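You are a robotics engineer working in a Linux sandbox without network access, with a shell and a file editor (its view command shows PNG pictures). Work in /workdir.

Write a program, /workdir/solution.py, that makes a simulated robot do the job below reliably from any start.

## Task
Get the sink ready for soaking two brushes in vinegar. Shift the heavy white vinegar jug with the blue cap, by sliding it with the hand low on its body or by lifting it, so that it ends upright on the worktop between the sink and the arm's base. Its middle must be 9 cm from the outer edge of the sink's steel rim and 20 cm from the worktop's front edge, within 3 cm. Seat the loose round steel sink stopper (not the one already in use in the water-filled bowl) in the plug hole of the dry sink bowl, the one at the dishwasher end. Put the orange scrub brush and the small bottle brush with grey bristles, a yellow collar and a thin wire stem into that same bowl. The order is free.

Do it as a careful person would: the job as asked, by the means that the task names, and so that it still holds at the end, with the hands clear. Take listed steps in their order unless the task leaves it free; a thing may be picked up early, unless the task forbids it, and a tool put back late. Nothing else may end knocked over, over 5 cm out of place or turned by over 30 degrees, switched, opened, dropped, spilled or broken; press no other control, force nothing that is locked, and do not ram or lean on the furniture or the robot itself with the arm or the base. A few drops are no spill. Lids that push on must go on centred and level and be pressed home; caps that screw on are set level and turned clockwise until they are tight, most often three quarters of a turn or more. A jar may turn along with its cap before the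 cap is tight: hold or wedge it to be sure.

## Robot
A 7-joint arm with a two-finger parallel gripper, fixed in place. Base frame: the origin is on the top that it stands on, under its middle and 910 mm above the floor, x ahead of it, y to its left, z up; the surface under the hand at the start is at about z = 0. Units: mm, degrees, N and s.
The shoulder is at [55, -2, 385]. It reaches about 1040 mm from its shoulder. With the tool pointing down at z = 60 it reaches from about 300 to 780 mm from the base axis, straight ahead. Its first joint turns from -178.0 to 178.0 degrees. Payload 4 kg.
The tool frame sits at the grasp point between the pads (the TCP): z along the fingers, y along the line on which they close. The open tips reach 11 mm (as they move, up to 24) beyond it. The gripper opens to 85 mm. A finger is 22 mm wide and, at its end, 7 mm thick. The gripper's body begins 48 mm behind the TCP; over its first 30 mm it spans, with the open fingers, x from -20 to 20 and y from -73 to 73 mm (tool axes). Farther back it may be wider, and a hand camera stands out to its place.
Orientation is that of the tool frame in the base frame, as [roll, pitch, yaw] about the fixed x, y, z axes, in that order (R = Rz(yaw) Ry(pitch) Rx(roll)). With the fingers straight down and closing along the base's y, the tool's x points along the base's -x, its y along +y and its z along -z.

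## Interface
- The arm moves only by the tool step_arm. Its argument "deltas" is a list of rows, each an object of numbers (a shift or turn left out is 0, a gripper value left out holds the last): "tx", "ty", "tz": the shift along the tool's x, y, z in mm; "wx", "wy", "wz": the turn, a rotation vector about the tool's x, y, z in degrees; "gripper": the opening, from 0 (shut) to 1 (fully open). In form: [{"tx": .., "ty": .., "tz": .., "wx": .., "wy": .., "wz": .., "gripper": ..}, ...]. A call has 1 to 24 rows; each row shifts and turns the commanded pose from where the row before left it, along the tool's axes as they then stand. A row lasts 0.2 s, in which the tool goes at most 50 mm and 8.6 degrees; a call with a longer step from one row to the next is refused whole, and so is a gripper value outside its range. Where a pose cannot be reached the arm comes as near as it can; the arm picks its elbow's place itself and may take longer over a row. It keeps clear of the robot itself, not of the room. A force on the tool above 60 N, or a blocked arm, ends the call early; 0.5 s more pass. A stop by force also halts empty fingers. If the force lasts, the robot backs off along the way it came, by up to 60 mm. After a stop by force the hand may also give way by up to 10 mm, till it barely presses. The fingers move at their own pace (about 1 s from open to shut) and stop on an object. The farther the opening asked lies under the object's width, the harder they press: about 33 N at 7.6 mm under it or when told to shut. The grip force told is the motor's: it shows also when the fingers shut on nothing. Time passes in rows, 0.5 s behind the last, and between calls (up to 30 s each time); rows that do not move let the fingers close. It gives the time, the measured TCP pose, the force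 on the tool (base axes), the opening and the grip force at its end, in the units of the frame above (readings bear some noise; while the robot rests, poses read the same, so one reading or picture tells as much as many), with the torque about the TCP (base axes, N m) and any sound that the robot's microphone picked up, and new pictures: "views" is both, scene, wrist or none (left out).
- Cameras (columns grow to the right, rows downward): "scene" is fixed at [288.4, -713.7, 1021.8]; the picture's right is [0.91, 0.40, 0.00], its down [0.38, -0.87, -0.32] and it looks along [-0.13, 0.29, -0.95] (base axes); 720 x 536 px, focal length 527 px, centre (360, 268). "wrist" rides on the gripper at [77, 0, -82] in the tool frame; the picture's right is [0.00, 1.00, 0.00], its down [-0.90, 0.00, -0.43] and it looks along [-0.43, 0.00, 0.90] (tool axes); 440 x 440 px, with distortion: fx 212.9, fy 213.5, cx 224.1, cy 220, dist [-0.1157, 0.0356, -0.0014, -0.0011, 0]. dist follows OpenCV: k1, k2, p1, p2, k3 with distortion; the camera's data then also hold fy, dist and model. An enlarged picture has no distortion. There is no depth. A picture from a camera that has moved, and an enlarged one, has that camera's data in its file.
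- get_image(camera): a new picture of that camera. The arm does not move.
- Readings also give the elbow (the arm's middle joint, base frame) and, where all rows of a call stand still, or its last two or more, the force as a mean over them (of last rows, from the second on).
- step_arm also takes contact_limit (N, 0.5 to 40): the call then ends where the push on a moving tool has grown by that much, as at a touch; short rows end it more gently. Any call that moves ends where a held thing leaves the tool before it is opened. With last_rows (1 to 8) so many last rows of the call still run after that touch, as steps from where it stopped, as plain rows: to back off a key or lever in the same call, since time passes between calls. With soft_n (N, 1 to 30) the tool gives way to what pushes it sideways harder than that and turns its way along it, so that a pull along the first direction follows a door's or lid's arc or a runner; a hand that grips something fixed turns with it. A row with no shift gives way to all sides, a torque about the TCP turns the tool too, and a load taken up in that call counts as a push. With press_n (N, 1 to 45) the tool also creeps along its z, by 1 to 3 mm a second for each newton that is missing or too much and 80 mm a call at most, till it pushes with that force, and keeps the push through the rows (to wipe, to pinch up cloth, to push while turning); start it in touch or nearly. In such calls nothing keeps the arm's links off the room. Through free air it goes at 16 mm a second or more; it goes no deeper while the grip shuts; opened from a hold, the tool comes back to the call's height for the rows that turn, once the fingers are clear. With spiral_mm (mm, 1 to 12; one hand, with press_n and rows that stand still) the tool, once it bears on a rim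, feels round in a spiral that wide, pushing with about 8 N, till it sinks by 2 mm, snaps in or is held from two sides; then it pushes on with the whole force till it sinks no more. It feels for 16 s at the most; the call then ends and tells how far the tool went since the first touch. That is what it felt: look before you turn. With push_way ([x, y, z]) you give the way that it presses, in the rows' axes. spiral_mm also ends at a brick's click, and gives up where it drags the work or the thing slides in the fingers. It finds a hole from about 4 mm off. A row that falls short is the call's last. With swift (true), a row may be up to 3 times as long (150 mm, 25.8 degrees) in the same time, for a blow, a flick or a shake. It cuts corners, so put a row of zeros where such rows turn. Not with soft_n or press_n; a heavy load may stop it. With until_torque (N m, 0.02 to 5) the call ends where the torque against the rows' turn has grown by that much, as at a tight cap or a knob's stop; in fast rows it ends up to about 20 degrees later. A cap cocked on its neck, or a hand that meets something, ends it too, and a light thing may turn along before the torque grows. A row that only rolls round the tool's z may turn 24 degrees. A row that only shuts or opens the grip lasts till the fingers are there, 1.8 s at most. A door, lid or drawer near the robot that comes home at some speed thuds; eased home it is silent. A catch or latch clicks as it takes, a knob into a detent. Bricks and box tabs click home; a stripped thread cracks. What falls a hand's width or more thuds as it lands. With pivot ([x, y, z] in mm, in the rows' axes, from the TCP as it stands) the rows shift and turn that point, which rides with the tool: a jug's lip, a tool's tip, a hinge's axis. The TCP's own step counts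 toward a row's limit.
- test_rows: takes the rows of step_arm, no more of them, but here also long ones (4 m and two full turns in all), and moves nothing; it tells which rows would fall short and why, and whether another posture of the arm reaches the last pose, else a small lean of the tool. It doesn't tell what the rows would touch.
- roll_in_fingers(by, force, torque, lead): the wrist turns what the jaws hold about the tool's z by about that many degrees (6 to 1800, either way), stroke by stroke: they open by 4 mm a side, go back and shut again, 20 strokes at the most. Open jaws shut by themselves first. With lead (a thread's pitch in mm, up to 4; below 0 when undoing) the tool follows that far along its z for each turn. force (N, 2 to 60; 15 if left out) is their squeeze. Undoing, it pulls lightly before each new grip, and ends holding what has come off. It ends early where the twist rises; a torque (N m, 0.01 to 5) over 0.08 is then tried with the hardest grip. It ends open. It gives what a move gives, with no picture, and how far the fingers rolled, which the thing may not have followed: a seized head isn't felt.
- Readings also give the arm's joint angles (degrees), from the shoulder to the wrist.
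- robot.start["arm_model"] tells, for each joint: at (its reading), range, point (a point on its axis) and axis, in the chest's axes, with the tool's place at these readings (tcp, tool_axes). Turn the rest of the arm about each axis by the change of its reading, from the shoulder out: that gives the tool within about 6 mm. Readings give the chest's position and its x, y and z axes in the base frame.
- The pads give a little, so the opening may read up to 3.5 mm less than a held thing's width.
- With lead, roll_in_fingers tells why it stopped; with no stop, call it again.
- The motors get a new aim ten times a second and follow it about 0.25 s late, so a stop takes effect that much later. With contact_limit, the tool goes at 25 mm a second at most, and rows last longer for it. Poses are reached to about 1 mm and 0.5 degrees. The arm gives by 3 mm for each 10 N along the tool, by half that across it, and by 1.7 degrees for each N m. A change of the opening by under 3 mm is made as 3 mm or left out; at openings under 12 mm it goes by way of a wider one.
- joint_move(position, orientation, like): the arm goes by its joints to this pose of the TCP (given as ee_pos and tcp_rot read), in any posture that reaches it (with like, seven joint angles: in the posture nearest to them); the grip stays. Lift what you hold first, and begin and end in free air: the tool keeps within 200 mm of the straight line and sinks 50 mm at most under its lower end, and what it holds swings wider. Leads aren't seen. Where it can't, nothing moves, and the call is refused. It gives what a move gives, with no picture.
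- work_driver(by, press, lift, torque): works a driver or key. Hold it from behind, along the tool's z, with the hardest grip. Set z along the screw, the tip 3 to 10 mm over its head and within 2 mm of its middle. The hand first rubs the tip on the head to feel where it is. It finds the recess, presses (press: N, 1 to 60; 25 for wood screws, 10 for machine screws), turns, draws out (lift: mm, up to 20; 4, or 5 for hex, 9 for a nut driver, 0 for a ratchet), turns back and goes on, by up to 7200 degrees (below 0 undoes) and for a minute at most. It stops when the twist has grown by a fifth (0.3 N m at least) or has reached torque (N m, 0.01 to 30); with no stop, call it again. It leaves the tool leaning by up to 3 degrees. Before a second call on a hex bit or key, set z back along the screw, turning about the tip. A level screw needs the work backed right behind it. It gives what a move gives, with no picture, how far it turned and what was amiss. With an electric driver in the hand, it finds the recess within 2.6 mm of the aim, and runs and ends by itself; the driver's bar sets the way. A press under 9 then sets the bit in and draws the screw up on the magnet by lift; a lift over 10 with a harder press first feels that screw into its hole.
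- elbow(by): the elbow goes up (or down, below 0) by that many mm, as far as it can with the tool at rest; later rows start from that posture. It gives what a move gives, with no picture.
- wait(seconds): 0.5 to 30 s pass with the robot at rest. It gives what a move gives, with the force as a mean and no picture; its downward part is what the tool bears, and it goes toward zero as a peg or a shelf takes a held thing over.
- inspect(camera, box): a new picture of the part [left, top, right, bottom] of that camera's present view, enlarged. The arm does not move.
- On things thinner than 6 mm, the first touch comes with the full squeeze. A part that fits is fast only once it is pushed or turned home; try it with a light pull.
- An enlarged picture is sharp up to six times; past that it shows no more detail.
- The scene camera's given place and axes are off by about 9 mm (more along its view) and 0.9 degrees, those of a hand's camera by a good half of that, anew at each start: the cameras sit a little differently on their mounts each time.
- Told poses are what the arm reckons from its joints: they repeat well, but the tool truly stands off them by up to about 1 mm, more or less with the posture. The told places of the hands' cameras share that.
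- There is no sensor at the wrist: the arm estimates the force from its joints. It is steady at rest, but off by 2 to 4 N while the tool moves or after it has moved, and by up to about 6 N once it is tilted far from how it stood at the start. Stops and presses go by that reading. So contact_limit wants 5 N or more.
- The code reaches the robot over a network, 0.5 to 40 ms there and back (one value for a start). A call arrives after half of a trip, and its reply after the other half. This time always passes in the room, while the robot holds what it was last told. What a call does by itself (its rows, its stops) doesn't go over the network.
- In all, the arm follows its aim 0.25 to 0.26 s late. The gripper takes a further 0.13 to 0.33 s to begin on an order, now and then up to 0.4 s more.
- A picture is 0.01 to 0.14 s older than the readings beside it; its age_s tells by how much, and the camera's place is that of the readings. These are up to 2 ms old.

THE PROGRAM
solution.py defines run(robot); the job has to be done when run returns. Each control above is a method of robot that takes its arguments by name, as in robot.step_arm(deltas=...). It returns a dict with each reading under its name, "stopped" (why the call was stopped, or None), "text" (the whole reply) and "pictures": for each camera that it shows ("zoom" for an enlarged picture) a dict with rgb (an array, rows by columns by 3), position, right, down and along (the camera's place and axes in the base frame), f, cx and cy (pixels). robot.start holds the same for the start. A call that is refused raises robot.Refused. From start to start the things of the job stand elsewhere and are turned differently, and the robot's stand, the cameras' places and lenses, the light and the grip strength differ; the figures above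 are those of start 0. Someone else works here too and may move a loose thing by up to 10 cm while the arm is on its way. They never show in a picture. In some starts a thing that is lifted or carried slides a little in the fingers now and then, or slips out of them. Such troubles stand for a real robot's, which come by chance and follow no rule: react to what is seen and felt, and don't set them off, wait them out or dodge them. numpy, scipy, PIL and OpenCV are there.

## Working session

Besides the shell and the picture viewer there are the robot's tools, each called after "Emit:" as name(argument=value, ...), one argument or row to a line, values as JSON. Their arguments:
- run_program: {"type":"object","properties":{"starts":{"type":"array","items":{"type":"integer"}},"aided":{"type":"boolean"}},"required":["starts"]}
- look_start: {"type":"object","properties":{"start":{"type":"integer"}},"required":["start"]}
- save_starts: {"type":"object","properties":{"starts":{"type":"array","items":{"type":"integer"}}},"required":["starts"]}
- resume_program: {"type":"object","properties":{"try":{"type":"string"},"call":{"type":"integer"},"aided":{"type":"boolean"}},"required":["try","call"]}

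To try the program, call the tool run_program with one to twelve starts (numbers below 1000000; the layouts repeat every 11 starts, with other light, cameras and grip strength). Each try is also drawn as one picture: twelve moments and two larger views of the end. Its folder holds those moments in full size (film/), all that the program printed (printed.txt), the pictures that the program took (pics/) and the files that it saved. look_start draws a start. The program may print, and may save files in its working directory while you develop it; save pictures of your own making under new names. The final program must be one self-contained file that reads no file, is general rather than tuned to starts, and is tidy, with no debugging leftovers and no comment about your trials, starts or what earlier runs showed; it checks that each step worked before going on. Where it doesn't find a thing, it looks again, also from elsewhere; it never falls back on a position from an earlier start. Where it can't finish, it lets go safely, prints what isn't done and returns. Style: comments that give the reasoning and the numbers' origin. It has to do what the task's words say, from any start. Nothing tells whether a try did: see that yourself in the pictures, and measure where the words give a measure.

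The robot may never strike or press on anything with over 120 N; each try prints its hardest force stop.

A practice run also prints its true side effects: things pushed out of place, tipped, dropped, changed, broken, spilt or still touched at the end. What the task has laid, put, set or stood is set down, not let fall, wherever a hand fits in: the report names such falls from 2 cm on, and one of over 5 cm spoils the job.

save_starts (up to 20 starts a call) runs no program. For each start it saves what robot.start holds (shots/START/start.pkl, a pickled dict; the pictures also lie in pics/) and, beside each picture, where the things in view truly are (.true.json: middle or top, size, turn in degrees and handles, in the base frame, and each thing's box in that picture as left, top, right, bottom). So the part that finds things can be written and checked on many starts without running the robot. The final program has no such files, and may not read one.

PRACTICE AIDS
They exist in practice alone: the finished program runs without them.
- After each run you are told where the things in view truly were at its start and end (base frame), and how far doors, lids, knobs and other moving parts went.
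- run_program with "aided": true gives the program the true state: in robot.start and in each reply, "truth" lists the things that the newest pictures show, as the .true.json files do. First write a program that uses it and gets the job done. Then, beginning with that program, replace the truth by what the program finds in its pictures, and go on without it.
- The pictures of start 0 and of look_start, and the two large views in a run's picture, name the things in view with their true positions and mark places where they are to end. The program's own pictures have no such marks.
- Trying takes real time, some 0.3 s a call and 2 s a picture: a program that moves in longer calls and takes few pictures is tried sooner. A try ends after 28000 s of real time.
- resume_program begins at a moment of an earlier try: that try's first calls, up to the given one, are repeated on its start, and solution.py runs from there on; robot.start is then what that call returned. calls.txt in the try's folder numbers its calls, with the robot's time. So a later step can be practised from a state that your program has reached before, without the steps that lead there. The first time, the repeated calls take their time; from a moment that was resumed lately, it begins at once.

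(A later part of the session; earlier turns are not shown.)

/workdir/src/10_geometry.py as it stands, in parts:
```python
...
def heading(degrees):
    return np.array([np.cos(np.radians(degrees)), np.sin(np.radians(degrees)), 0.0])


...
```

```bash
cd /workdir/dev; cat > t38.py <<'E'
from tools import *
import re
d=sorted(glob.glob('../runs/*/'))[-1]
f=lambda s:np.array(list(map(float,s.split())))
tr=open(d+'trace.txt').read()
res=re.findall(r'\(\[(.*?)\], (\d+)\)',open(d+'seat.txt').read())
steps=re.findall(r'plan\(sink stopper\) -> \(hand\((-?\d+),(\d+).*?\), \[(.*?)\], hand\((-?\d+).*\ntake_aim\(sink stopper\) -> \(\[(.*?)\].*\nfeel_down\(\[(.*?)\]\) -> (\S+).*\n(?:  shut.*\n)*?  shut w(\S+) at \[(.*?)\]\nfeel_down\(\[(.*?)\]\) -> (\S+)',tr)
print(len(res),len(steps)); prev=np.array([2.4,0,-160]);pt=9
C=np.array([754.2,-165.6,0])
for (fa,ln,place,fb,aim,p0,s0,w,sh,p1,s1),(t,tilt) in zip(steps,res):
    a=heading(int(fa)+45); t=np.array(eval('['+t+']'))
    print(fa,fb,'was',prev[:2],pt,'seen err',(f(aim)-C-prev)[:2],'z',f(aim)[2],'skid %.1f'%((f(sh)-f(p0))@a),'short',s0,s1,'w',w,'aim',(f(place)-C)[:2],'got-aim',(t-f(place)+C)[:2],tilt)
    prev,pt=t,tilt
E
python3 t38.py
```

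```text
48 48
-57 -57 was [2.4 0. ] 9 seen err [-0.5  1.5] z -161.0 skid 1.2 short -0.6 1.7 w 16.4 aim [2.1 1.6] got-aim [ 1.  -0.8] 8
-57 -57 was [3.1 0.8] 8 seen err [-1.   1.5] z -161.0 skid -0.2 short 0.3 0.9 w 16.4 aim [0.5 0.8] got-aim [1.9 0.8] 8
-57 -57 was [2.4 1.6] 8 seen err [-0.4  0.7] z -161.0 skid 0.2 short -0.0 -0.6 w 16.4 aim [-1.3  0. ] got-aim [2.3 0.1] 0
-58 -58 was [1.  0.1] 0 seen err [-1.5  1.4] z -161.0 skid 2.6 short -3.2 8.5 w 16.0 aim [-1.9  5.6] got-aim [0.1 0.2] 12
-57 -57 was [-1.8  5.8] 12 seen err [-1.7  1.1] z -161.0 skid -1.2 short 5.2 2.5 w 17.2 aim [-0.9  2.9] got-aim [4.7 0.1] 11
-57 -57 was [3.8 3. ] 11 seen err [-0.3  2.1] z -161.0 skid -0.1 short 2.6 -2.7 w 16.8 aim [-3.1  0.9] got-aim [4.8 1.4] 0
-57 -57 was [1.7 2.3] 0 seen err [-2.1  0.1] z -161.0 skid 1.2 short -2.4 1.1 w 16.0 aim [-3.6  0. ] got-aim [ 2.5 -0.6] 0
-57 -57 was [-1.1 -0.6] 0 seen err [-1.2  1.9] z -161.0 skid 2.1 short -3.3 8.1 w 16.0 aim [-5.9  1.6] got-aim [-0.2  0. ] 12
-58 -58 was [-6.1  1.6] 12 seen err [-1.3  1.9] z -161.0 skid 0.8 short 2.7 0.8 w 16.0 aim [-3.4  0.8] got-aim [ 0.2 -0.7] 0
-58 -58 was [-3.2  0.1] 0 seen err [-0.7  1.6] z -161.0 skid 1.3 short -2.6 1.2 w 16.0 aim [-2.   0.5] got-aim [ 4.4 -0.4] 0
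-58 -58 was [2.4 0.1] 0 seen err [-1.4  1. ] z -161.0 skid 0.8 short -2.4 0.9 w 16.0 aim [-3.   0.1] got-aim [ 0.5 -0.7] 0
-57 -57 was [-2.5 -0.6] 0 seen err [-0.4  1.4] z -161.0 skid 1.4 short -2.9 0.8 w 16.0 aim [-2.   0.2] got-aim [0.9 0.6] 0
-57 -57 was [-1.1  0.8] 0 seen err [-0.9  0.7] z -161.0 skid 2.1 short -2.8 7.2 w 16.0 aim [-1.9 -2.4] got-aim [0.8 0.4] 0
-58 -58 was [-1.1 -2. ] 0 seen err [-0.9  2.3] z -161.0 skid 2.6 short -2.8 6.5 w 16.0 aim [4.1 1.6] got-aim [-0.3  0. ] 11
-57 -57 was [3.8 1.6] 11 seen err [0.5 1.6] z -161.0 skid -0.8 short 1.6 -2.3 w 16.4 aim [-4.6  0.7] got-aim [2.8 0.9] 0
-57 -57 was [-1.8  1.6] 0 seen err [-0.6  0.6] z -161.0 skid 2.0 short -2.7 8.5 w 16.0 aim [-1.9  7.6] got-aim [ 1.5 -0.4] 14
-57 -57 was [-0.4  7.2] 14 seen err [-1.6  1.8] z -161.0 skid -1.2 short 6.1 -0.5 w 16.8 aim [-1.6 -1.4] got-aim [ 6.1 -0.6] 12
-57 -57 was [ 4.5 -2. ] 12 seen err [-0.1  0.1] z -161.0 skid -0.1 short 1.2 -0.9 w 16.4 aim [-4.4 -0.2] got-aim [ 2.6 -1.1] 0
-58 -58 was [-1.8 -1.3] 0 seen err [-0.3  1.9] z -161.0 skid 1.5 short -2.6 8.4 w 16.4 aim [-7.9  1.6] got-aim [0.4 0. ] 13
-57 -57 was [-7.5  1.6] 13 seen err [-0.6  2. ] z -161.0 skid -0.6 short 2.9 5.1 w 16.0 aim [1.  0.7] got-aim [ 4.9 -1.3] 12
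-57 -57 was [ 5.9 -0.6] 12 seen err [-0.2  0.2] z -161.0 skid -0.1 short 0.6 0.8 w 16.0 aim [-2.   1.2] got-aim [ 4.4 -1.1] 0
-57 -57 was [2.4 0.1] 0 seen err [-1.4  1.7] z -161.0 skid 1.8 short -2.5 0.8 w 16.0 aim [-2.9  0.6] got-aim [0.4 0.2] 0
-58 -58 was [-2.5  0.8] 0 seen err [-0.5  1.2] z -161.0 skid 1.8 short -2.9 1.0 w 16.0 aim [-1.8  0.3] got-aim [ 0.  -0.2] 0
-57 -57 was [-1.8  0.1] 0 seen err [-0.7  1. ] z -161.0 skid 1.7 short -2.6 8.5 w 16.0 aim [-1.9 -4.4] got-aim [ 0.8 -0.4] 12
-57 -57 was [-1.1 -4.8] 12 seen err [-2.   0.4] z -161.0 skid -1.5 short 5.7 0.7 w 16.8 aim [-1.1  4.3] got-aim [ 5.6 -3.5] 10
-57 -57 was [4.5 0.8] 10 seen err [-0.4  0.9] z -161.0 skid 0.5 short 0.6 5.4 w 16.0 aim [-3.5  4. ] got-aim [ 1.  -0.3] 9
-58 -58 was [-2.5  3.7] 9 seen err [-1.3  1.6] z -161.0 skid -0.5 short 3.9 3.1 w 16.8 aim [-2.3  2.3] got-aim [ 4.7 -0.7] 8
-57 -57 was [2.4 1.6] 8 seen err [-0.1  1.9] z -161.0 skid 1.0 short 0.0 -1.9 w 16.4 aim [-3.7  1. ] got-aim [ 2.6 -0.2] 0
-58 -58 was [-1.1  0.8] 0 seen err [-0.8  1.1] z -161.0 skid 2.0 short -2.9 6.6 w 16.0 aim [5.1 1.6] got-aim [1.6 0. ] 14
-57 -57 was [6.7 1.6] 14 seen err [-0.8  0.9] z -161.0 skid -0.3 short 1.7 0.8 w 16.4 aim [2.1 1.3] got-aim [ 2.4 -0.5] 11
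-57 -57 was [4.5 0.8] 11 seen err [0.2 1.7] z -161.0 skid -0.0 short 1.5 -2.0 w 16.4 aim [-0.7  0.4] got-aim [3.8 0.4] 0
-58 -58 was [3.1 0.8] 0 seen err [-1.8  0.8] z -161.0 skid 1.0 short -2.6 1.1 w 16.0 aim [-1.8 -0.3] got-aim [1.4 0.4] 0
-58 -58 was [-0.4  0.1] 0 seen err [-1.2  1. ] z -161.0 skid 1.7 short -2.8 9.0 w 16.0 aim [-1.9  8.6] got-aim [ 1.5 -1.4] 14
-57 -57 was [-0.4  7.2] 14 seen err [-1.4  2.2] z -161.0 skid -2.0 short 6.2 0.6 w 16.4 aim [-1.8  5.6] got-aim [ 4.9 -0.5] 12
-57 -57 was [3.1 5.1] 12 seen err [-0.1  2.3] z -161.0 skid -1.3 short 5.1 0.2 w 16.8 aim [-3.5  3.1] got-aim [ 4.5 -0.1] 9
-58 -58 was [1. 3.] 9 seen err [-0.5  2.2] z -161.0 skid 0.5 short 2.9 -2.2 w 16.8 aim [-4.3  1.3] got-aim [6.7 0.3] 0
-57 -57 was [2.4 1.6] 0 seen err [-1.8  0.3] z -161.0 skid 1.5 short -2.7 7.9 w 16.0 aim [-5.1  0.4] got-aim [ 1.9 -0.3] 8
-57 -57 was [-3.2  0.1] 8 seen err [-1.4  2.2] z -161.0 skid 0.4 short 1.6 0.7 w 16.0 aim [-3.6  0.1] got-aim [ 2.5 -0.7] 0
-57 -57 was [-1.1 -0.6] 0 seen err [-1.   1.6] z -161.0 skid 2.3 short -3.1 8.6 w 16.0 aim [-8.9  1.6] got-aim [2.8 0. ] 12
-57 -57 was [-6.1  1.6] 12 seen err [-1.7  2.1] z -161.0 skid 0.3 short 3.2 0.7 w 16.0 aim [-6.2  0.8] got-aim [3.7 0. ] 8
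-58 -58 was [-2.5  0.8] 8 seen err [-2.1  2. ] z -161.0 skid 1.2 short 1.5 -0.1 w 16.0 aim [-5.1  0.3] got-aim [ 1.9 -0.2] 0
-58 -58 was [-3.2  0.1] 0 seen err [-0.8  1.6] z -161.0 skid 1.1 short -2.7 4.8 w 16.0 aim [-3.7 -0.1] got-aim [ 7.5 -1.2] 10
-57 -57 was [ 3.8 -1.3] 10 seen err [-0.5  0.1] z -161.0 skid -0.1 short 0.5 8.9 w 16.0 aim [-5.9  0.7] got-aim [0.5 0.1] 11
-58 -58 was [-5.4  0.8] 11 seen err [-1.5  2.1] z -161.0 skid 0.7 short 1.6 -1.2 w 16.0 aim [-3.8  0.1] got-aim [ 4.8 -1.4] 0
-58 -58 was [ 1.  -1.3] 0 seen err [-1.9  1.7] z -161.0 skid 1.0 short -2.8 8.9 w 16.0 aim [-1.9 -5.4] got-aim [2.2 0.6] 12
-57 -57 was [ 0.3 -4.8] 12 seen err [-0.8  0.1] z -161.0 skid -1.2 short 4.4 0.5 w 16.8 aim [-2.  -2.5] got-aim [ 4.4 -1.6] 12
-57 -57 was [ 2.4 -4.1] 12 seen err [-0.5 -0.1] z -161.0 skid -1.0 short 3.3 -0.1 w 16.8 aim [-3.3  0. ] got-aim [ 0.8 -2. ] 0
-58 -58 was [-2.5 -2. ] 0 seen err [-0.4  2.1] z -161.0 skid 0.9 short -2.8 1.0 w 16.0 aim [-2.2  0.5] got-aim [2.5 0.3] 0
```

```bash
cd /workdir; ls; wc -l src/*; cat build.sh; cat src/60_job.py
```

```text
build.sh
dev
mont.py
pics
runs
shots
solution.py
src
src_bak1
src_bak2
start0
tab.py
   57 src/10_geometry.py
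  144 src/20_arm.py
  155 src/25_room.py
   76 src/30_eye.py
   69 src/40_calib.py
  251 src/50_find.py
  497 src/60_job.py
 1249 total
#!/bin/bash
cd /workdir; cat src/[0-9]*.py "$@" > solution.py; python3 -m pyflakes solution.py 2>/dev/null; python3 -c "import ast;ast.parse(open('solution.py').read())"
class Thing(NamedTuple):
    """What is known of a thing beforehand: its make, not its place. Lengths in mm."""

    name: str
    see: Callable
    span: float  # the width of a picture that shows all that `see` needs
    height: float  # of the point that `see` gives, over the surface that the thing rests on
    width: float  # the opening that is read when it is held
    gape: float  # the opening to come down with; the neighbours leave little more
    depth: float  # how far the fingertips go past the point
    body: tuple  # balls that cover it: (place along its bearing, radius)
    leans: tuple = (0,)  # of the hand, best first
    tips: tuple = (0,)
    leeway: float = 9.0  # stopped this far short of the aim, the fingers may still be round it
    probe: float = 7.0  # to grip as deep as they can, they feel this far past the aim for what lies beneath
    offset: float = 0.0  # from the point to the pads' middle, along the thing
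    disc: bool = False  # it has no bearing of its own


# The arm reaches the bowl's floor only with the hand leaning, and a thing that is to lie level
# there must be picked up with that same lean. The stopper is held by its 16 mm knob.
STEEP = (33, 40, 47)  # for the bowl's far side, and for close by something tall
STOPPER = Thing("sink stopper", see_stopper, 150, 14, 16.5, 28, -1.5, ((0, 41),), (18, 22, 15, 26) + STEEP, disc=True)
# After a fall it may lie on that knob. It is then held across its rim, with the TCP at its middle.
UPTURNED = Thing("sink stopper", see_underside, 150, 20, 81.5, 85, 13, ((0, 41),), (33, 40, 26, 47, 18),
                 probe=0, disc=True)
# The caddy's lip stops one finger early, the more so the more the hand leans or tips.
SCRUB_BRUSH = Thing("scrub brush", see_scrub_brush, 220, 10, 23, 36, 4,
                    ((-28, 13), (0, 13), (28, 10), (56, 9), (85, 15), (113, 15)),
                    (10, 15, 20), (0, 6, -6), leeway=20)
# The pads are 22 mm wide and the bristles begin 13 mm from the collar's middle.
BOTTLE_BRUSH = Thing("bottle brush", see_bottle_brush, 230, 12, 7, 17, 8,
                     ((-46, 18), (-28, 18), (0, 4), (28, 4), (56, 4), (84, 4), (110, 4)),
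                     (14, 19), (0, 6, -6, 12, -12), offset=10)
# The cap is 17 mm high; the fingertips go 6 mm past it and stay well over the jug's shoulder.
JUG = Thing("vinegar jug", see_jug, 200, 317, 46, 70, 23, ((0, 23),), probe=0)

HOVER = 140.0  # from this far back along the tool, the camera sees a thing whole, over the fingers
ATTEMPTS = 10


def tcp_for(thing, point, way, rot):
    """Where the TCP is when the thing is held at `point`."""
    tips = 24.0 - 13.0 * (thing.width / 85.0) ** 2  # they reach 24 mm past the TCP shut, 11 open
    # Leaning fingers land on the stopper with one corner, and must go farther over it to reach its knob.
    over = 15.0 * rot[2, 0] if thing is STOPPER else 0.0
    return point + thing.offset * heading(way) + rot @ [over, 0.0, thing.depth - tips]


class Job:
    def __init__(self, robot):
        self.arm = Arm(robot)
        self.eye = Eye(self.arm)
        self.room = self.pilot = self.jug_goal = self.bare_spot = None
        self.last_seen = {}
        self.jug_trail = []  # where the jug stood before it was put aside; the way back there is free
        self.misses = Counter()  # grips that failed, by the thing's name
        self.unsettled = set()  # what has slipped, and is yet to be set down properly

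    # ---- Getting to know the room

    def find_sink(self):
        """Finds the open plug hole from high up, starting where the fixed camera is aimed."""
        scene = View(self.arm.robot.start["pictures"]["scene"])
        way = bearing(scene.at_height(scene.centre, 0.0))
        # At this height the fingertips pass over anything that stands on a worktop.
        self.arm.unfold(420.0 * heading(way) + 450.0 * UP)
        for swing, radius in itertools.product((0, 15, -15), (420.0, 480.0)):
            pose = radius * heading(way + swing) + 450.0 * UP, hand(way + swing, 25)
            if not self.arm.by_joints(self.arm.chain.posture(*pose), pose):
                raise Trouble(self.arm.stopped)
            for aside in (0, 15, -15):
                spot = 780.0 * heading(way + swing + aside) + Room.FLOOR * UP  # about the end of the arm's reach
                found = see_open_hole(self.eye.look(spot, 440.0), spot, 160.0)
                found = found and see_open_hole(self.eye.look(found[0], 200.0), found[0], 30.0)
                if found:
                    hole = found[0]
                    edges = edge_bearing(self.eye.look(), 0.85 * flat(hole))
                    return Room(hole, bearing(hole) + (edges - bearing(hole) + 45.0) % 90.0 - 45.0)
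        raise Trouble("no open plug hole is in sight")

    def survey(self):
        """Calibrates the hand camera on the bare worktop, and measures the hole and the jug's goal."""
        self.room = room = self.find_sink()
        self.pilot = Pilot(self.arm, room)
        self.search(JUG)
        rough_goal = room.point(Room.ROUGH_RIM - 90.0, Room.ROUGH_FRONT - 200.0)
        corner = room.point(Room.ROUGH_RIM - 70.0, Room.ROUGH_FRONT - 150.0)
        views = []
        for skew in (0.0, 25.0, -25.0):
            # The camera's seat on the hand shows only in views that differ in turn, lean and distance.
            for distance, facing, lean, tip in ((480, 0, 10, 0), (490, -70, 5, 0), (500, 70, 5, 0), (480, 0, -10, 0),
                                                (600, 0, 12, 14), (500, 0, 12, -16)):
                rot = hand(bearing(corner) + facing + skew, lean, tip)
                pos = self.eye.pose_for(corner, distance, rot)
                if self.pilot.is_free(pos, rot):
                    self.pilot.go(pos, rot)
                    views.append(self.eye.look(corner, 440.0))
            mount = fit_mount(views, corner) if len(views) > 3 else None
            rim = worktop_end(views, rough_goal, room.along)
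            front = worktop_end(views, corner, room.along + 90.0)
            if mount is not None and rim is not None and front is not None:
                break
        else:
            raise Trouble("the sink's rim and the worktop's edge cannot be measured")
        self.eye.mount = mount
        # The task's measures: 9 cm from the rim's outer edge and 20 cm from the front edge.
        # That edge has a rounded nose, 10 mm wide, which shows no speckle.
        self.jug_goal = room.point(room.local(rim)[0] - 90.0, room.local(front)[1] + 10.0 - 200.0)
        # Between that goal, the rim and the front edge, the worktop has just been seen to be bare.
        self.bare_spot = self.jug_goal + np.array([35.0, 60.0, 0.0]) @ room.axes
        for side in (0, 1, -1):
            view = self.view_of(room.hole, 320.0, 190.0, side)
            found = view and see_flange(view, room.hole, 35.0)
            if found:
                room.hole = found[0]
                return
        raise Trouble("the plug hole is not seen from close by")

    # ---- Looking for things

    def view_of(self, point, distance, span, side=0):
        """An enlarged view from as nearly straight above as the room allows; `side` moves the standpoint."""
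        poses = itertools.product((0, 60, 120, 200), (10, 18, 26, 2), (0, 30, -30, 60, -60))
        for extra, lean, facing in sorted(poses, key=lambda p: p[0] + 8 * abs(p[1] - 10) + abs(p[2])):
            rot = hand(bearing(point) + facing, lean, 14.0 * side)
            pos = self.eye.pose_for(point, distance + extra, rot)
            if self.pilot.is_free(pos, rot):
                self.pilot.go(pos, rot)
                return self.eye.look(point, span)
        return None

    def search(self, thing):
        """Looks where the thing was last, then all over the worktop and the bowl, then again from the sides."""
        room = self.room
        if thing is JUG:
            spots = [room.point(ahead, aside) for ahead, aside in ((-380, 60), (-300, -80), (-480, 0))]
            distance, span, reach = 260.0, 450.0, 170.0
        else:
            spots = [room.point(ahead, aside) for aside in (-180, -10, 160) for ahead in (-290, -440)]
            spots += [room.point(ahead, aside, Room.FLOOR) for aside in (60, -90) for ahead in (-50, 70)]
            distance, span, reach = 420.0, 320.0, 110.0
        if thing.name in self.last_seen:
            last = self.last_seen[thing.name]
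            spots = sorted(spots + [last], key=lambda spot: np.linalg.norm(flat(spot - last)))
        for side, spot in itertools.product((0, 1, -1), spots):
            near = spot + thing.height * UP
            view = self.view_of(near, distance, span, side)
            found = view and thing.see(view, near, reach)
            if found:
                # What is seen past the rim may lie on another surface than the one looked at.
                point = view.at_height(view.pixel(found[0]), self.level(thing, found[0]))
                self.note(thing, point)
                return point, found[1]
        raise Trouble("it is nowhere to be seen")

    def level(self, thing, point):
        """The height of the thing's point when it rests there. In the plug hole, the stopper sits 16 mm lower."""
        sunk = thing is STOPPER and np.linalg.norm(flat(point - self.room.hole)) < 22.0
        return self.room.surface(point) + thing.height - 16.0 * sunk

    def note(self, thing, point):
        self.last_seen[thing.name] = flat(point) + self.room.surface(point) * UP
        if thing is JUG:
            self.room.jug = flat(point) + JUG.height * UP

    def take_aim(self, thing, point, way, rot):
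        """Fixes the point from the hover, so that the newest look comes just before the grip.

        A low thing may lie on top of another; a look from the side, taken first, tells its height.
        """
        hover = tcp_for(thing, point, way, rot) - HOVER * rot[:, 2]
        # A step toward the camera's side would hide the thing behind the fingers.
        asides = (hover + rise * UP + (100.0 + rise / 4) * axis for rise in (0, 80, 160, 240)
                  for axis in (rot[:, 1], -rot[:, 1], -rot[:, 0]) if thing is not JUG)
        middle = point + np.mean([along for along, _ in thing.body]) * heading(way)
        sights = []
        for pos in [*itertools.islice((pos for pos in asides if self.pilot.is_free(pos, rot)), 1), hover]:
            self.pilot.go(pos, rot)
            view = self.eye.look(middle, thing.span)
            found = thing.see(view, point, 35.0)
            sights += [(view.pos, found[0])] if found else []
        if not found:
            raise Trouble("it is no longer where it was seen")
        height = self.level(thing, found[0])
        if len(sights) == 2:
            fixed = crossing(sights)
            apart = max(np.linalg.norm(np.cross(unit(seen - camera), fixed - camera)) for camera, seen in sights)
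            # The crossing is good to about 5 mm, unless the thing has moved between the looks.
            if apart < 2.5 and height + 8.0 < fixed[2] < height + 45.0:
                height = fixed[2]
        point = view.at_height(view.pixel(found[0]), height)
        self.note(thing, point)
        return point, found[1]

    # ---- Planning

    def fits(self, thing, point, way, rot):
        """Whether the arm can bring the hand down on, or with, a thing there.

        On straight moves the arm picks its elbow's place itself, so no swing of it is counted on.
        """
        stops = tcp_for(thing, point, way, rot) - np.array([0.0, HOVER / 2, HOVER])[:, None] * rot[:, 2]
        return (self.arm.chain.reaches(stops[0], rot)
                and all(self.pilot.hand_gaps(stop, rot, thing.gape, tips=False)[0] > 3.0 for stop in stops)
                and all(self.pilot.posture(stop, rot, [0.0]) is not None for stop in stops[::2]))

    def grips(self, thing, point, way):
        """Possible grips as (cost, twist, lean, tip), best first: upright, yet tipped away from what is near."""
        def cost(twist, lean, tip):
            rot = hand(way + twist, lean, tip)
            gap, clutter = self.pilot.hand_gaps(tcp_for(thing, point, way, rot), rot, thing.gape, tips=False)
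            return (0.05 * abs(twist) + 4 * leans.index(lean) + 0.4 * abs(tip)
                    - min(gap, 25.0) - 0.5 * min(clutter, 15.0))

        twists, leans, tips = range(-180, 180, 15) if thing.disc else (0, 180), thing.leans, thing.tips
        if self.room.surface(point) < 0 and not thing.disc:  # a fallen brush may lie any way round
            leans, tips = leans + STEEP, tips + (20, -20)
        grips = sorted((cost(*grip), *grip) for grip in itertools.product(twists, leans, tips))
        return (grip for grip in grips if self.fits(thing, point, way, hand(way + grip[1], *grip[2:])))

    def plan(self, thing, point, way, places):
        """The best pair of a grip and one of the places (point, bearing, cost).

        Returns the tool's orientation for the grip, the place, and the tool's orientation there.
        """
        best, choice = np.inf, None
        for grip_cost, twist, lean, tip in self.grips(thing, point, way):
            if grip_cost + min(cost for _, _, cost in places) > best - 3.0:
                break
            # The farther the hand faces from straight out, the less its lean helps the arm to reach.
            # A few degrees more lean let a brush down on one end first, which does no harm.
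            options = [(grip_cost + cost + 0.03 * abs(wrap(place_way + twist - bearing(place))) + 0.5 * extra,
                        place, place_way, extra)
                       for place, place_way, cost in places for extra in ((0,) if thing.disc else (0, 5))]
            for cost, place, place_way, extra in sorted(options, key=lambda option: option[0]):
                if cost >= best:
                    break
                rot = hand(place_way + twist, lean + extra)
                if self.fits(thing, place, place_way, rot):
                    best, choice = cost, (hand(way + twist, lean, tip), place, rot)
        if choice is None:
            raise Trouble("no grip suits both where it lies and where it is to go")
        return choice

    def places_for(self, thing, point, way):
        if thing.disc:
            # It is round, so the hand may face whichever way is easiest. If it lies upturned, or can be reached
            # only with more lean than the seat has room for, it goes to the bare spot, to be gripped anew there.
            stops = [(self.bare_spot + thing.height * UP, 60.0)]
            stops += [(self.room.hole - 3.0 * UP, 0.0)] if thing is STOPPER else []
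            return [(place, facing, cost) for place, cost in stops for facing in way + np.arange(0, 360, 15)]
        # A brush that has fallen into the bowl is only lifted and laid down again.
        return [(point, way, 0.0)] if self.room.surface(point) < 0 else self.free_places(thing)

    def free_places(self, brush):
        """Places on the bowl's flat floor, costed by how near the brush would come to anything there."""
        room, middle = self.room, self.room.point(0.0, 0.0, Room.FLOOR + brush.height)
        view = self.view_of(middle, 440.0, 380.0)
        if view is None:
            raise Trouble("the bowl cannot be looked into")
        plan = Plan(view, middle, 220.0)
        image = np.log(plan.rgb.astype(np.float32) + 20.0)
        # Bare steel shades off smoothly; anything that lies on it has a sharp outline.
        sharp = np.abs(blur(image, 1.0) - blur(image, 2.5)).max(axis=-1) > 0.06
        flange = np.abs(np.linalg.norm(plan.grid - middle, axis=-1) - 54.0) < 12.0  # it is flush with the floor
        taken = (sharp | ~plan.valid) & ~flange & (room.inside_bowl(plan.grid) > Room.FILLET + 10.0)
        room_left = ndimage.distance_transform_edt(~taken) * plan.pitch
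        along, radii = np.array(brush.body + ((brush.offset, brush.gape / 2 + 8.0),)).T  # with the fingers
        points = level_grid(middle, 170.0, 10.0, room.along).reshape(-1, 3)
        places = []
        for way in room.along + np.arange(0, 360, 15):
            body = points[:, None] + along[:, None] * heading(way)
            cells = (body - plan.grid[0, 0]) / plan.pitch
            spare = ndimage.map_coordinates(room_left, [cells[..., 1], cells[..., 0]], order=0) - radii
            inside = room.inside_bowl(body) - radii - Room.FILLET
            # Laid along the floor's edge, it leaves the most room for the next.
            costs = np.maximum(8.0 - spare, 0.0).sum(axis=1) + 0.1 * inside.mean(axis=1)
            on_floor = inside.min(axis=1) > 0
            places += [(point, way, cost) for point, cost in zip(points[on_floor], costs[on_floor])]
        return places

    # ---- Handling

    def feel_down(self, pos, way_down, beyond, limit=6.0):
        """Goes to `pos` and up to `beyond` it, slowly at the end, till it touches. Returns how far short it ended."""
        arm = self.arm
        if arm.line(pos - 20.0 * way_down, contact_limit=limit + 4.0):
            arm.line(pos + beyond * way_down, step=2.5, contact_limit=limit)
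        if arm.dropped:
            raise Trouble("it slipped out of the fingers")
        return (pos - arm.pos) @ way_down

    def set_down(self, pos, beyond, limit):
        """Lowers the load till it is borne. The force is only an estimate, so an early touch is felt for twice."""
        short = self.feel_down(pos, -UP, beyond, limit)
        return short if short < 10.0 else self.feel_down(pos, -UP, beyond, limit)

    def holds(self, thing):
        return not self.arm.dropped and self.arm.opening > thing.width - 8.0

    def back_off(self):
        self.arm.line(self.arm.pos - HOVER * self.arm.rot[:, 2])

    def release(self, thing):
        self.pilot.load = []
        self.arm.grip(thing.gape)
        self.back_off()

    def grasp(self, thing, point, way, rot):
        """Takes a last aim, comes down and shuts the fingers. Returns the thing's point and bearing."""
        arm = self.arm
        arm.grip(thing.gape)
        point, seen_way = self.take_aim(thing, point, way, rot)
        if thing in (SCRUB_BRUSH, BOTTLE_BRUSH):
            if abs(wrap(seen_way - way)) > 15.0:
                raise Trouble("it lies otherwise than it was seen")
            rot, way = turn(UP, wrap(seen_way - way)) @ rot, seen_way
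        # After a miss the fingers come down a little to one side, then to the other.
        aside = (0, 1, -1)[self.misses[thing.name] % 3] * min(4.0, (thing.gape - thing.width) / 3)
        pos = tcp_for(thing, point, way, rot) + aside * rot[:, 1]
        # The stopper's rim leaves only 2 mm to each finger; met sidelong, it slides in between them.
        run_in = 35.0 * unit(flat(rot[:, 2])) if thing is UPTURNED else np.zeros(3)
        if (arm.line(pos - run_in - 80.0 * rot[:, 2], rot, contact_limit=10.0)
                and self.feel_down(pos - run_in, rot[:, 2], thing.probe) < thing.leeway):
            if thing is UPTURNED:
                arm.line(arm.pos + run_in, step=3.0, contact_limit=8.0)
            arm.grip(0.0)
            for _ in range(3):
                # Too wide a reading: a finger has slid past a lip or wire, and pinches that as well.
                if arm.opening > thing.width + 1.2:
                    arm.grip(thing.gape)
                    arm.line(arm.pos - 2.5 * rot[:, 2])
                    arm.grip(0.0)
            if self.holds(thing) and 2.0 < arm.opening < thing.width + 3.0:
                return point + flat(arm.pos - pos), seen_way  # fingers that skid as they land take it along
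        self.misses[thing.name] += 1
        self.release(thing)
        raise Trouble("the fingers did not get round it")

    def carry(self, thing, point, way, rot, place, place_rot):
        """Grips the thing with the tool turned as `rot`, and sets it down with its point at `place`."""
        arm, pilot = self.arm, self.pilot
        point, way = self.grasp(thing, point, way, rot)
        picked = arm.pos, arm.rot
        pilot.load = [(*(point + along * heading(way) - arm.pos) @ arm.rot, radius) for along, radius in thing.body]
        pos = place - place_rot @ ((point - arm.pos) @ arm.rot * [1, 0, 1])  # the pads have centred it
        self.unsettled.add(thing.name)
        try:
            if not (arm.line(arm.pos - 90.0 * arm.rot[:, 2], step=12.0) and self.holds(thing)):
                raise Trouble(arm.stopped or "it slipped out of the fingers")
            pilot.go(pos - HOVER * place_rot[:, 2], place_rot)
            # The last stretch is straight down, so that nothing is dragged over the steel.
            arm.line(pos + 45.0 * UP, contact_limit=10.0)
            if arm.stopped or self.set_down(pos, 12.0, 10.0 if thing is STOPPER else 6.0) > 40.0:
                raise Trouble(arm.stopped)
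            if self.holds(thing):
                self.unsettled.remove(thing.name)
        except Trouble:
            if self.holds(thing):
                self.put_back(*picked)
            raise
        finally:
            self.note(thing, arm.pos)
            self.release(thing)

    def put_back(self, pos, rot):
        """Sets the load down where it was taken from, which is known to be free."""
        self.back_off()
        self.pilot.go(pos - 90.0 * rot[:, 2], rot)
        self.feel_down(pos, rot[:, 2], 3.0)

    def shift_jug(self, cap, handle, stops):
        """Takes the jug's middle through these points and sets it down at the last."""
        arm = self.arm
        # With the pads toward and away from the handle, the handle's weight cannot swing the jug.
        way = min((handle + 90, handle - 90), key=lambda facing: abs(wrap(facing - bearing(cap))))
        cap, _ = self.grasp(JUG, cap, way, hand(way))  # the handle was seen better from straight above
        held = arm.pos - flat(jug_middle(cap, handle))
        self.unsettled.add(JUG.name)
        try:
            # The arm gives 3 mm under it. Lifted by 25 mm it is well clear, yet stays on its feet if it slips.
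            moving = arm.line(arm.pos + 28.0 * UP, step=5.0)
            for stop in stops:
                moving = moving and arm.line(flat(stop) + held + 26.0 * UP, contact_limit=12.0)
            if not self.holds(JUG):
                raise Trouble("it slipped out of the fingers")
            self.set_down(flat(arm.pos) + held[2] * UP, 4.0, 14.0)
            self.unsettled.remove(JUG.name)
        finally:
            self.note(JUG, arm.pos)
            self.release(JUG)

    def put_jug_aside(self, thing, point, way):
        """Moves the jug round the arm's base to a bare spot that lets the arm get at the thing."""
        cap, handle = self.search(JUG)
        middle = flat(jug_middle(cap, handle))
        for swing in (-30, -42, 30, 42):
            spot = turn(UP, swing) @ middle
            self.note(JUG, spot)
            helps = any(self.grips(thing, point, way))
            self.note(JUG, cap)
            looks = (self.view_of(spot, 460.0, 380.0, side) for side in (0, 1, -1) if helps)
            views = list(itertools.islice(filter(None, looks), 2))
            if len(views) == 2 and has_room_for_jug(views, middle, spot):
                self.jug_trail.insert(0, middle)
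                return self.shift_jug(cap, handle, [spot])
        raise Trouble("it lies out of the hand's reach")

    def turn_over(self, point, way):
        """Puts the stopper, which lies upturned on the bare spot, the right way up.

        A fingertip on its far side first tilts it by 22 degrees. It is then gripped with a lean of 33
        degrees, and set down with the hand rolled half round and leaning by 50. So it stands on edge,
        15 degrees past the upright, and tips onto its underside when it is let go.
        """
        _, twist, lean, _ = next(self.grips(UPTURNED, point, way))
        rot = hand(way + twist, lean)
        # The shut fingers' lower corner lands halfway between the boss and the rim.
        poke = point + 30.0 * heading(way + twist) - 10.0 * UP + rot @ [11.0, 0.0, -24.0]
        self.arm.grip(0.0)
        self.pilot.go(poke + 100.0 * UP, rot)
        self.feel_down(poke, -UP, 6.0)
        self.arm.line(self.arm.pos + 60.0 * UP, step=8.0)
        rolled = hand(self.room.along - 90.0, 50) @ turn([0, 0, 1], 180.0)
        self.carry(UPTURNED, point, way, rot, self.bare_spot + 42.0 * UP, rolled)

    # ---- The steps

    def stopper_is_seated(self):
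        """Compares its rim with the flange in one view from above, which is good to half a millimetre.

        It has 3 mm of play in its seat. Any farther off, it catches on the lip and hangs askew, and the
        hand hardly feels that, since the knob pivots between the pads.
        """
        hole = self.room.hole
        view = self.view_of(hole, 320.0, 190.0)
        flange = view and see_flange(view, hole, 20.0)
        rim = flange and see_stopper(view, hole - 2.0 * UP, 20.0)
        if not rim or see_underside(view, hole, 20.0):
            return False
        off = flat(rim[0] - flange[0])
        # The aim is mended by half of that, 3 mm at most; tipping on the lip accounts for the rest.
        self.room.hole = hole - off * 3.0 / max(np.linalg.norm(off), 6.0)
        return np.linalg.norm(off) < 2.0

    def attend_to(self, thing, may_move):
        """Looks whether the thing is where it belongs, and says so; if it is not, has one go at it."""
        settled = not (may_move and thing.name in self.unsettled)
        if thing is STOPPER and settled and self.stopper_is_seated():
            return True
        point, way = self.search(thing)
        if thing is JUG and settled and np.linalg.norm(flat(jug_middle(point, way) - self.jug_goal)) < 12.0:
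            return True
        in_bowl = self.room.surface(point) < 0
        if thing in (SCRUB_BRUSH, BOTTLE_BRUSH) and settled and in_bowl:
            return True
        if not may_move:
            return False
        if thing is STOPPER and see_underside(self.eye.look(point, thing.span), point, 20.0):
            thing, point = UPTURNED, flat(point) + self.level(UPTURNED, point) * UP
        if thing is JUG:
            self.shift_jug(point, way, self.jug_trail + [self.jug_goal])
            self.jug_trail = []
        elif not any(self.grips(thing, point, way)):
            self.put_jug_aside(thing, point, way)
        elif thing is UPTURNED and np.linalg.norm(flat(point - self.bare_spot)) < 60.0:
            self.turn_over(point, way)
        else:
            self.carry(thing, point, way, *self.plan(thing, point, way, self.places_for(thing, point, way)))
        return False

    def finish(self, thing):
        for left in range(ATTEMPTS, -1, -1):
            try:
                if self.attend_to(thing, may_move=left > 0):
                    return True
            except Trouble as trouble:
                print(f"The {thing.name}: {trouble}.")
        return False


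def jug_middle(cap, handle):
    """The body's middle is under the cap and the outline's 22 mm toward the handle; halfway serves for both."""
    return cap + 11.0 * heading(handle)


def run(robot):
    job = Job(robot)
    try:
        job.survey()
    except Trouble as trouble:
        print(f"Nothing is done: {trouble}.")
        return
    # The stopper goes in while the hole is free. The jug comes last: at its goal it is in the forearm's way.
    undone = [thing.name for thing in (STOPPER, SCRUB_BRUSH, BOTTLE_BRUSH, JUG) if not job.finish(thing)]
    print(f"Not in place: {', '.join(undone)}." if undone else "All is in place.")
```

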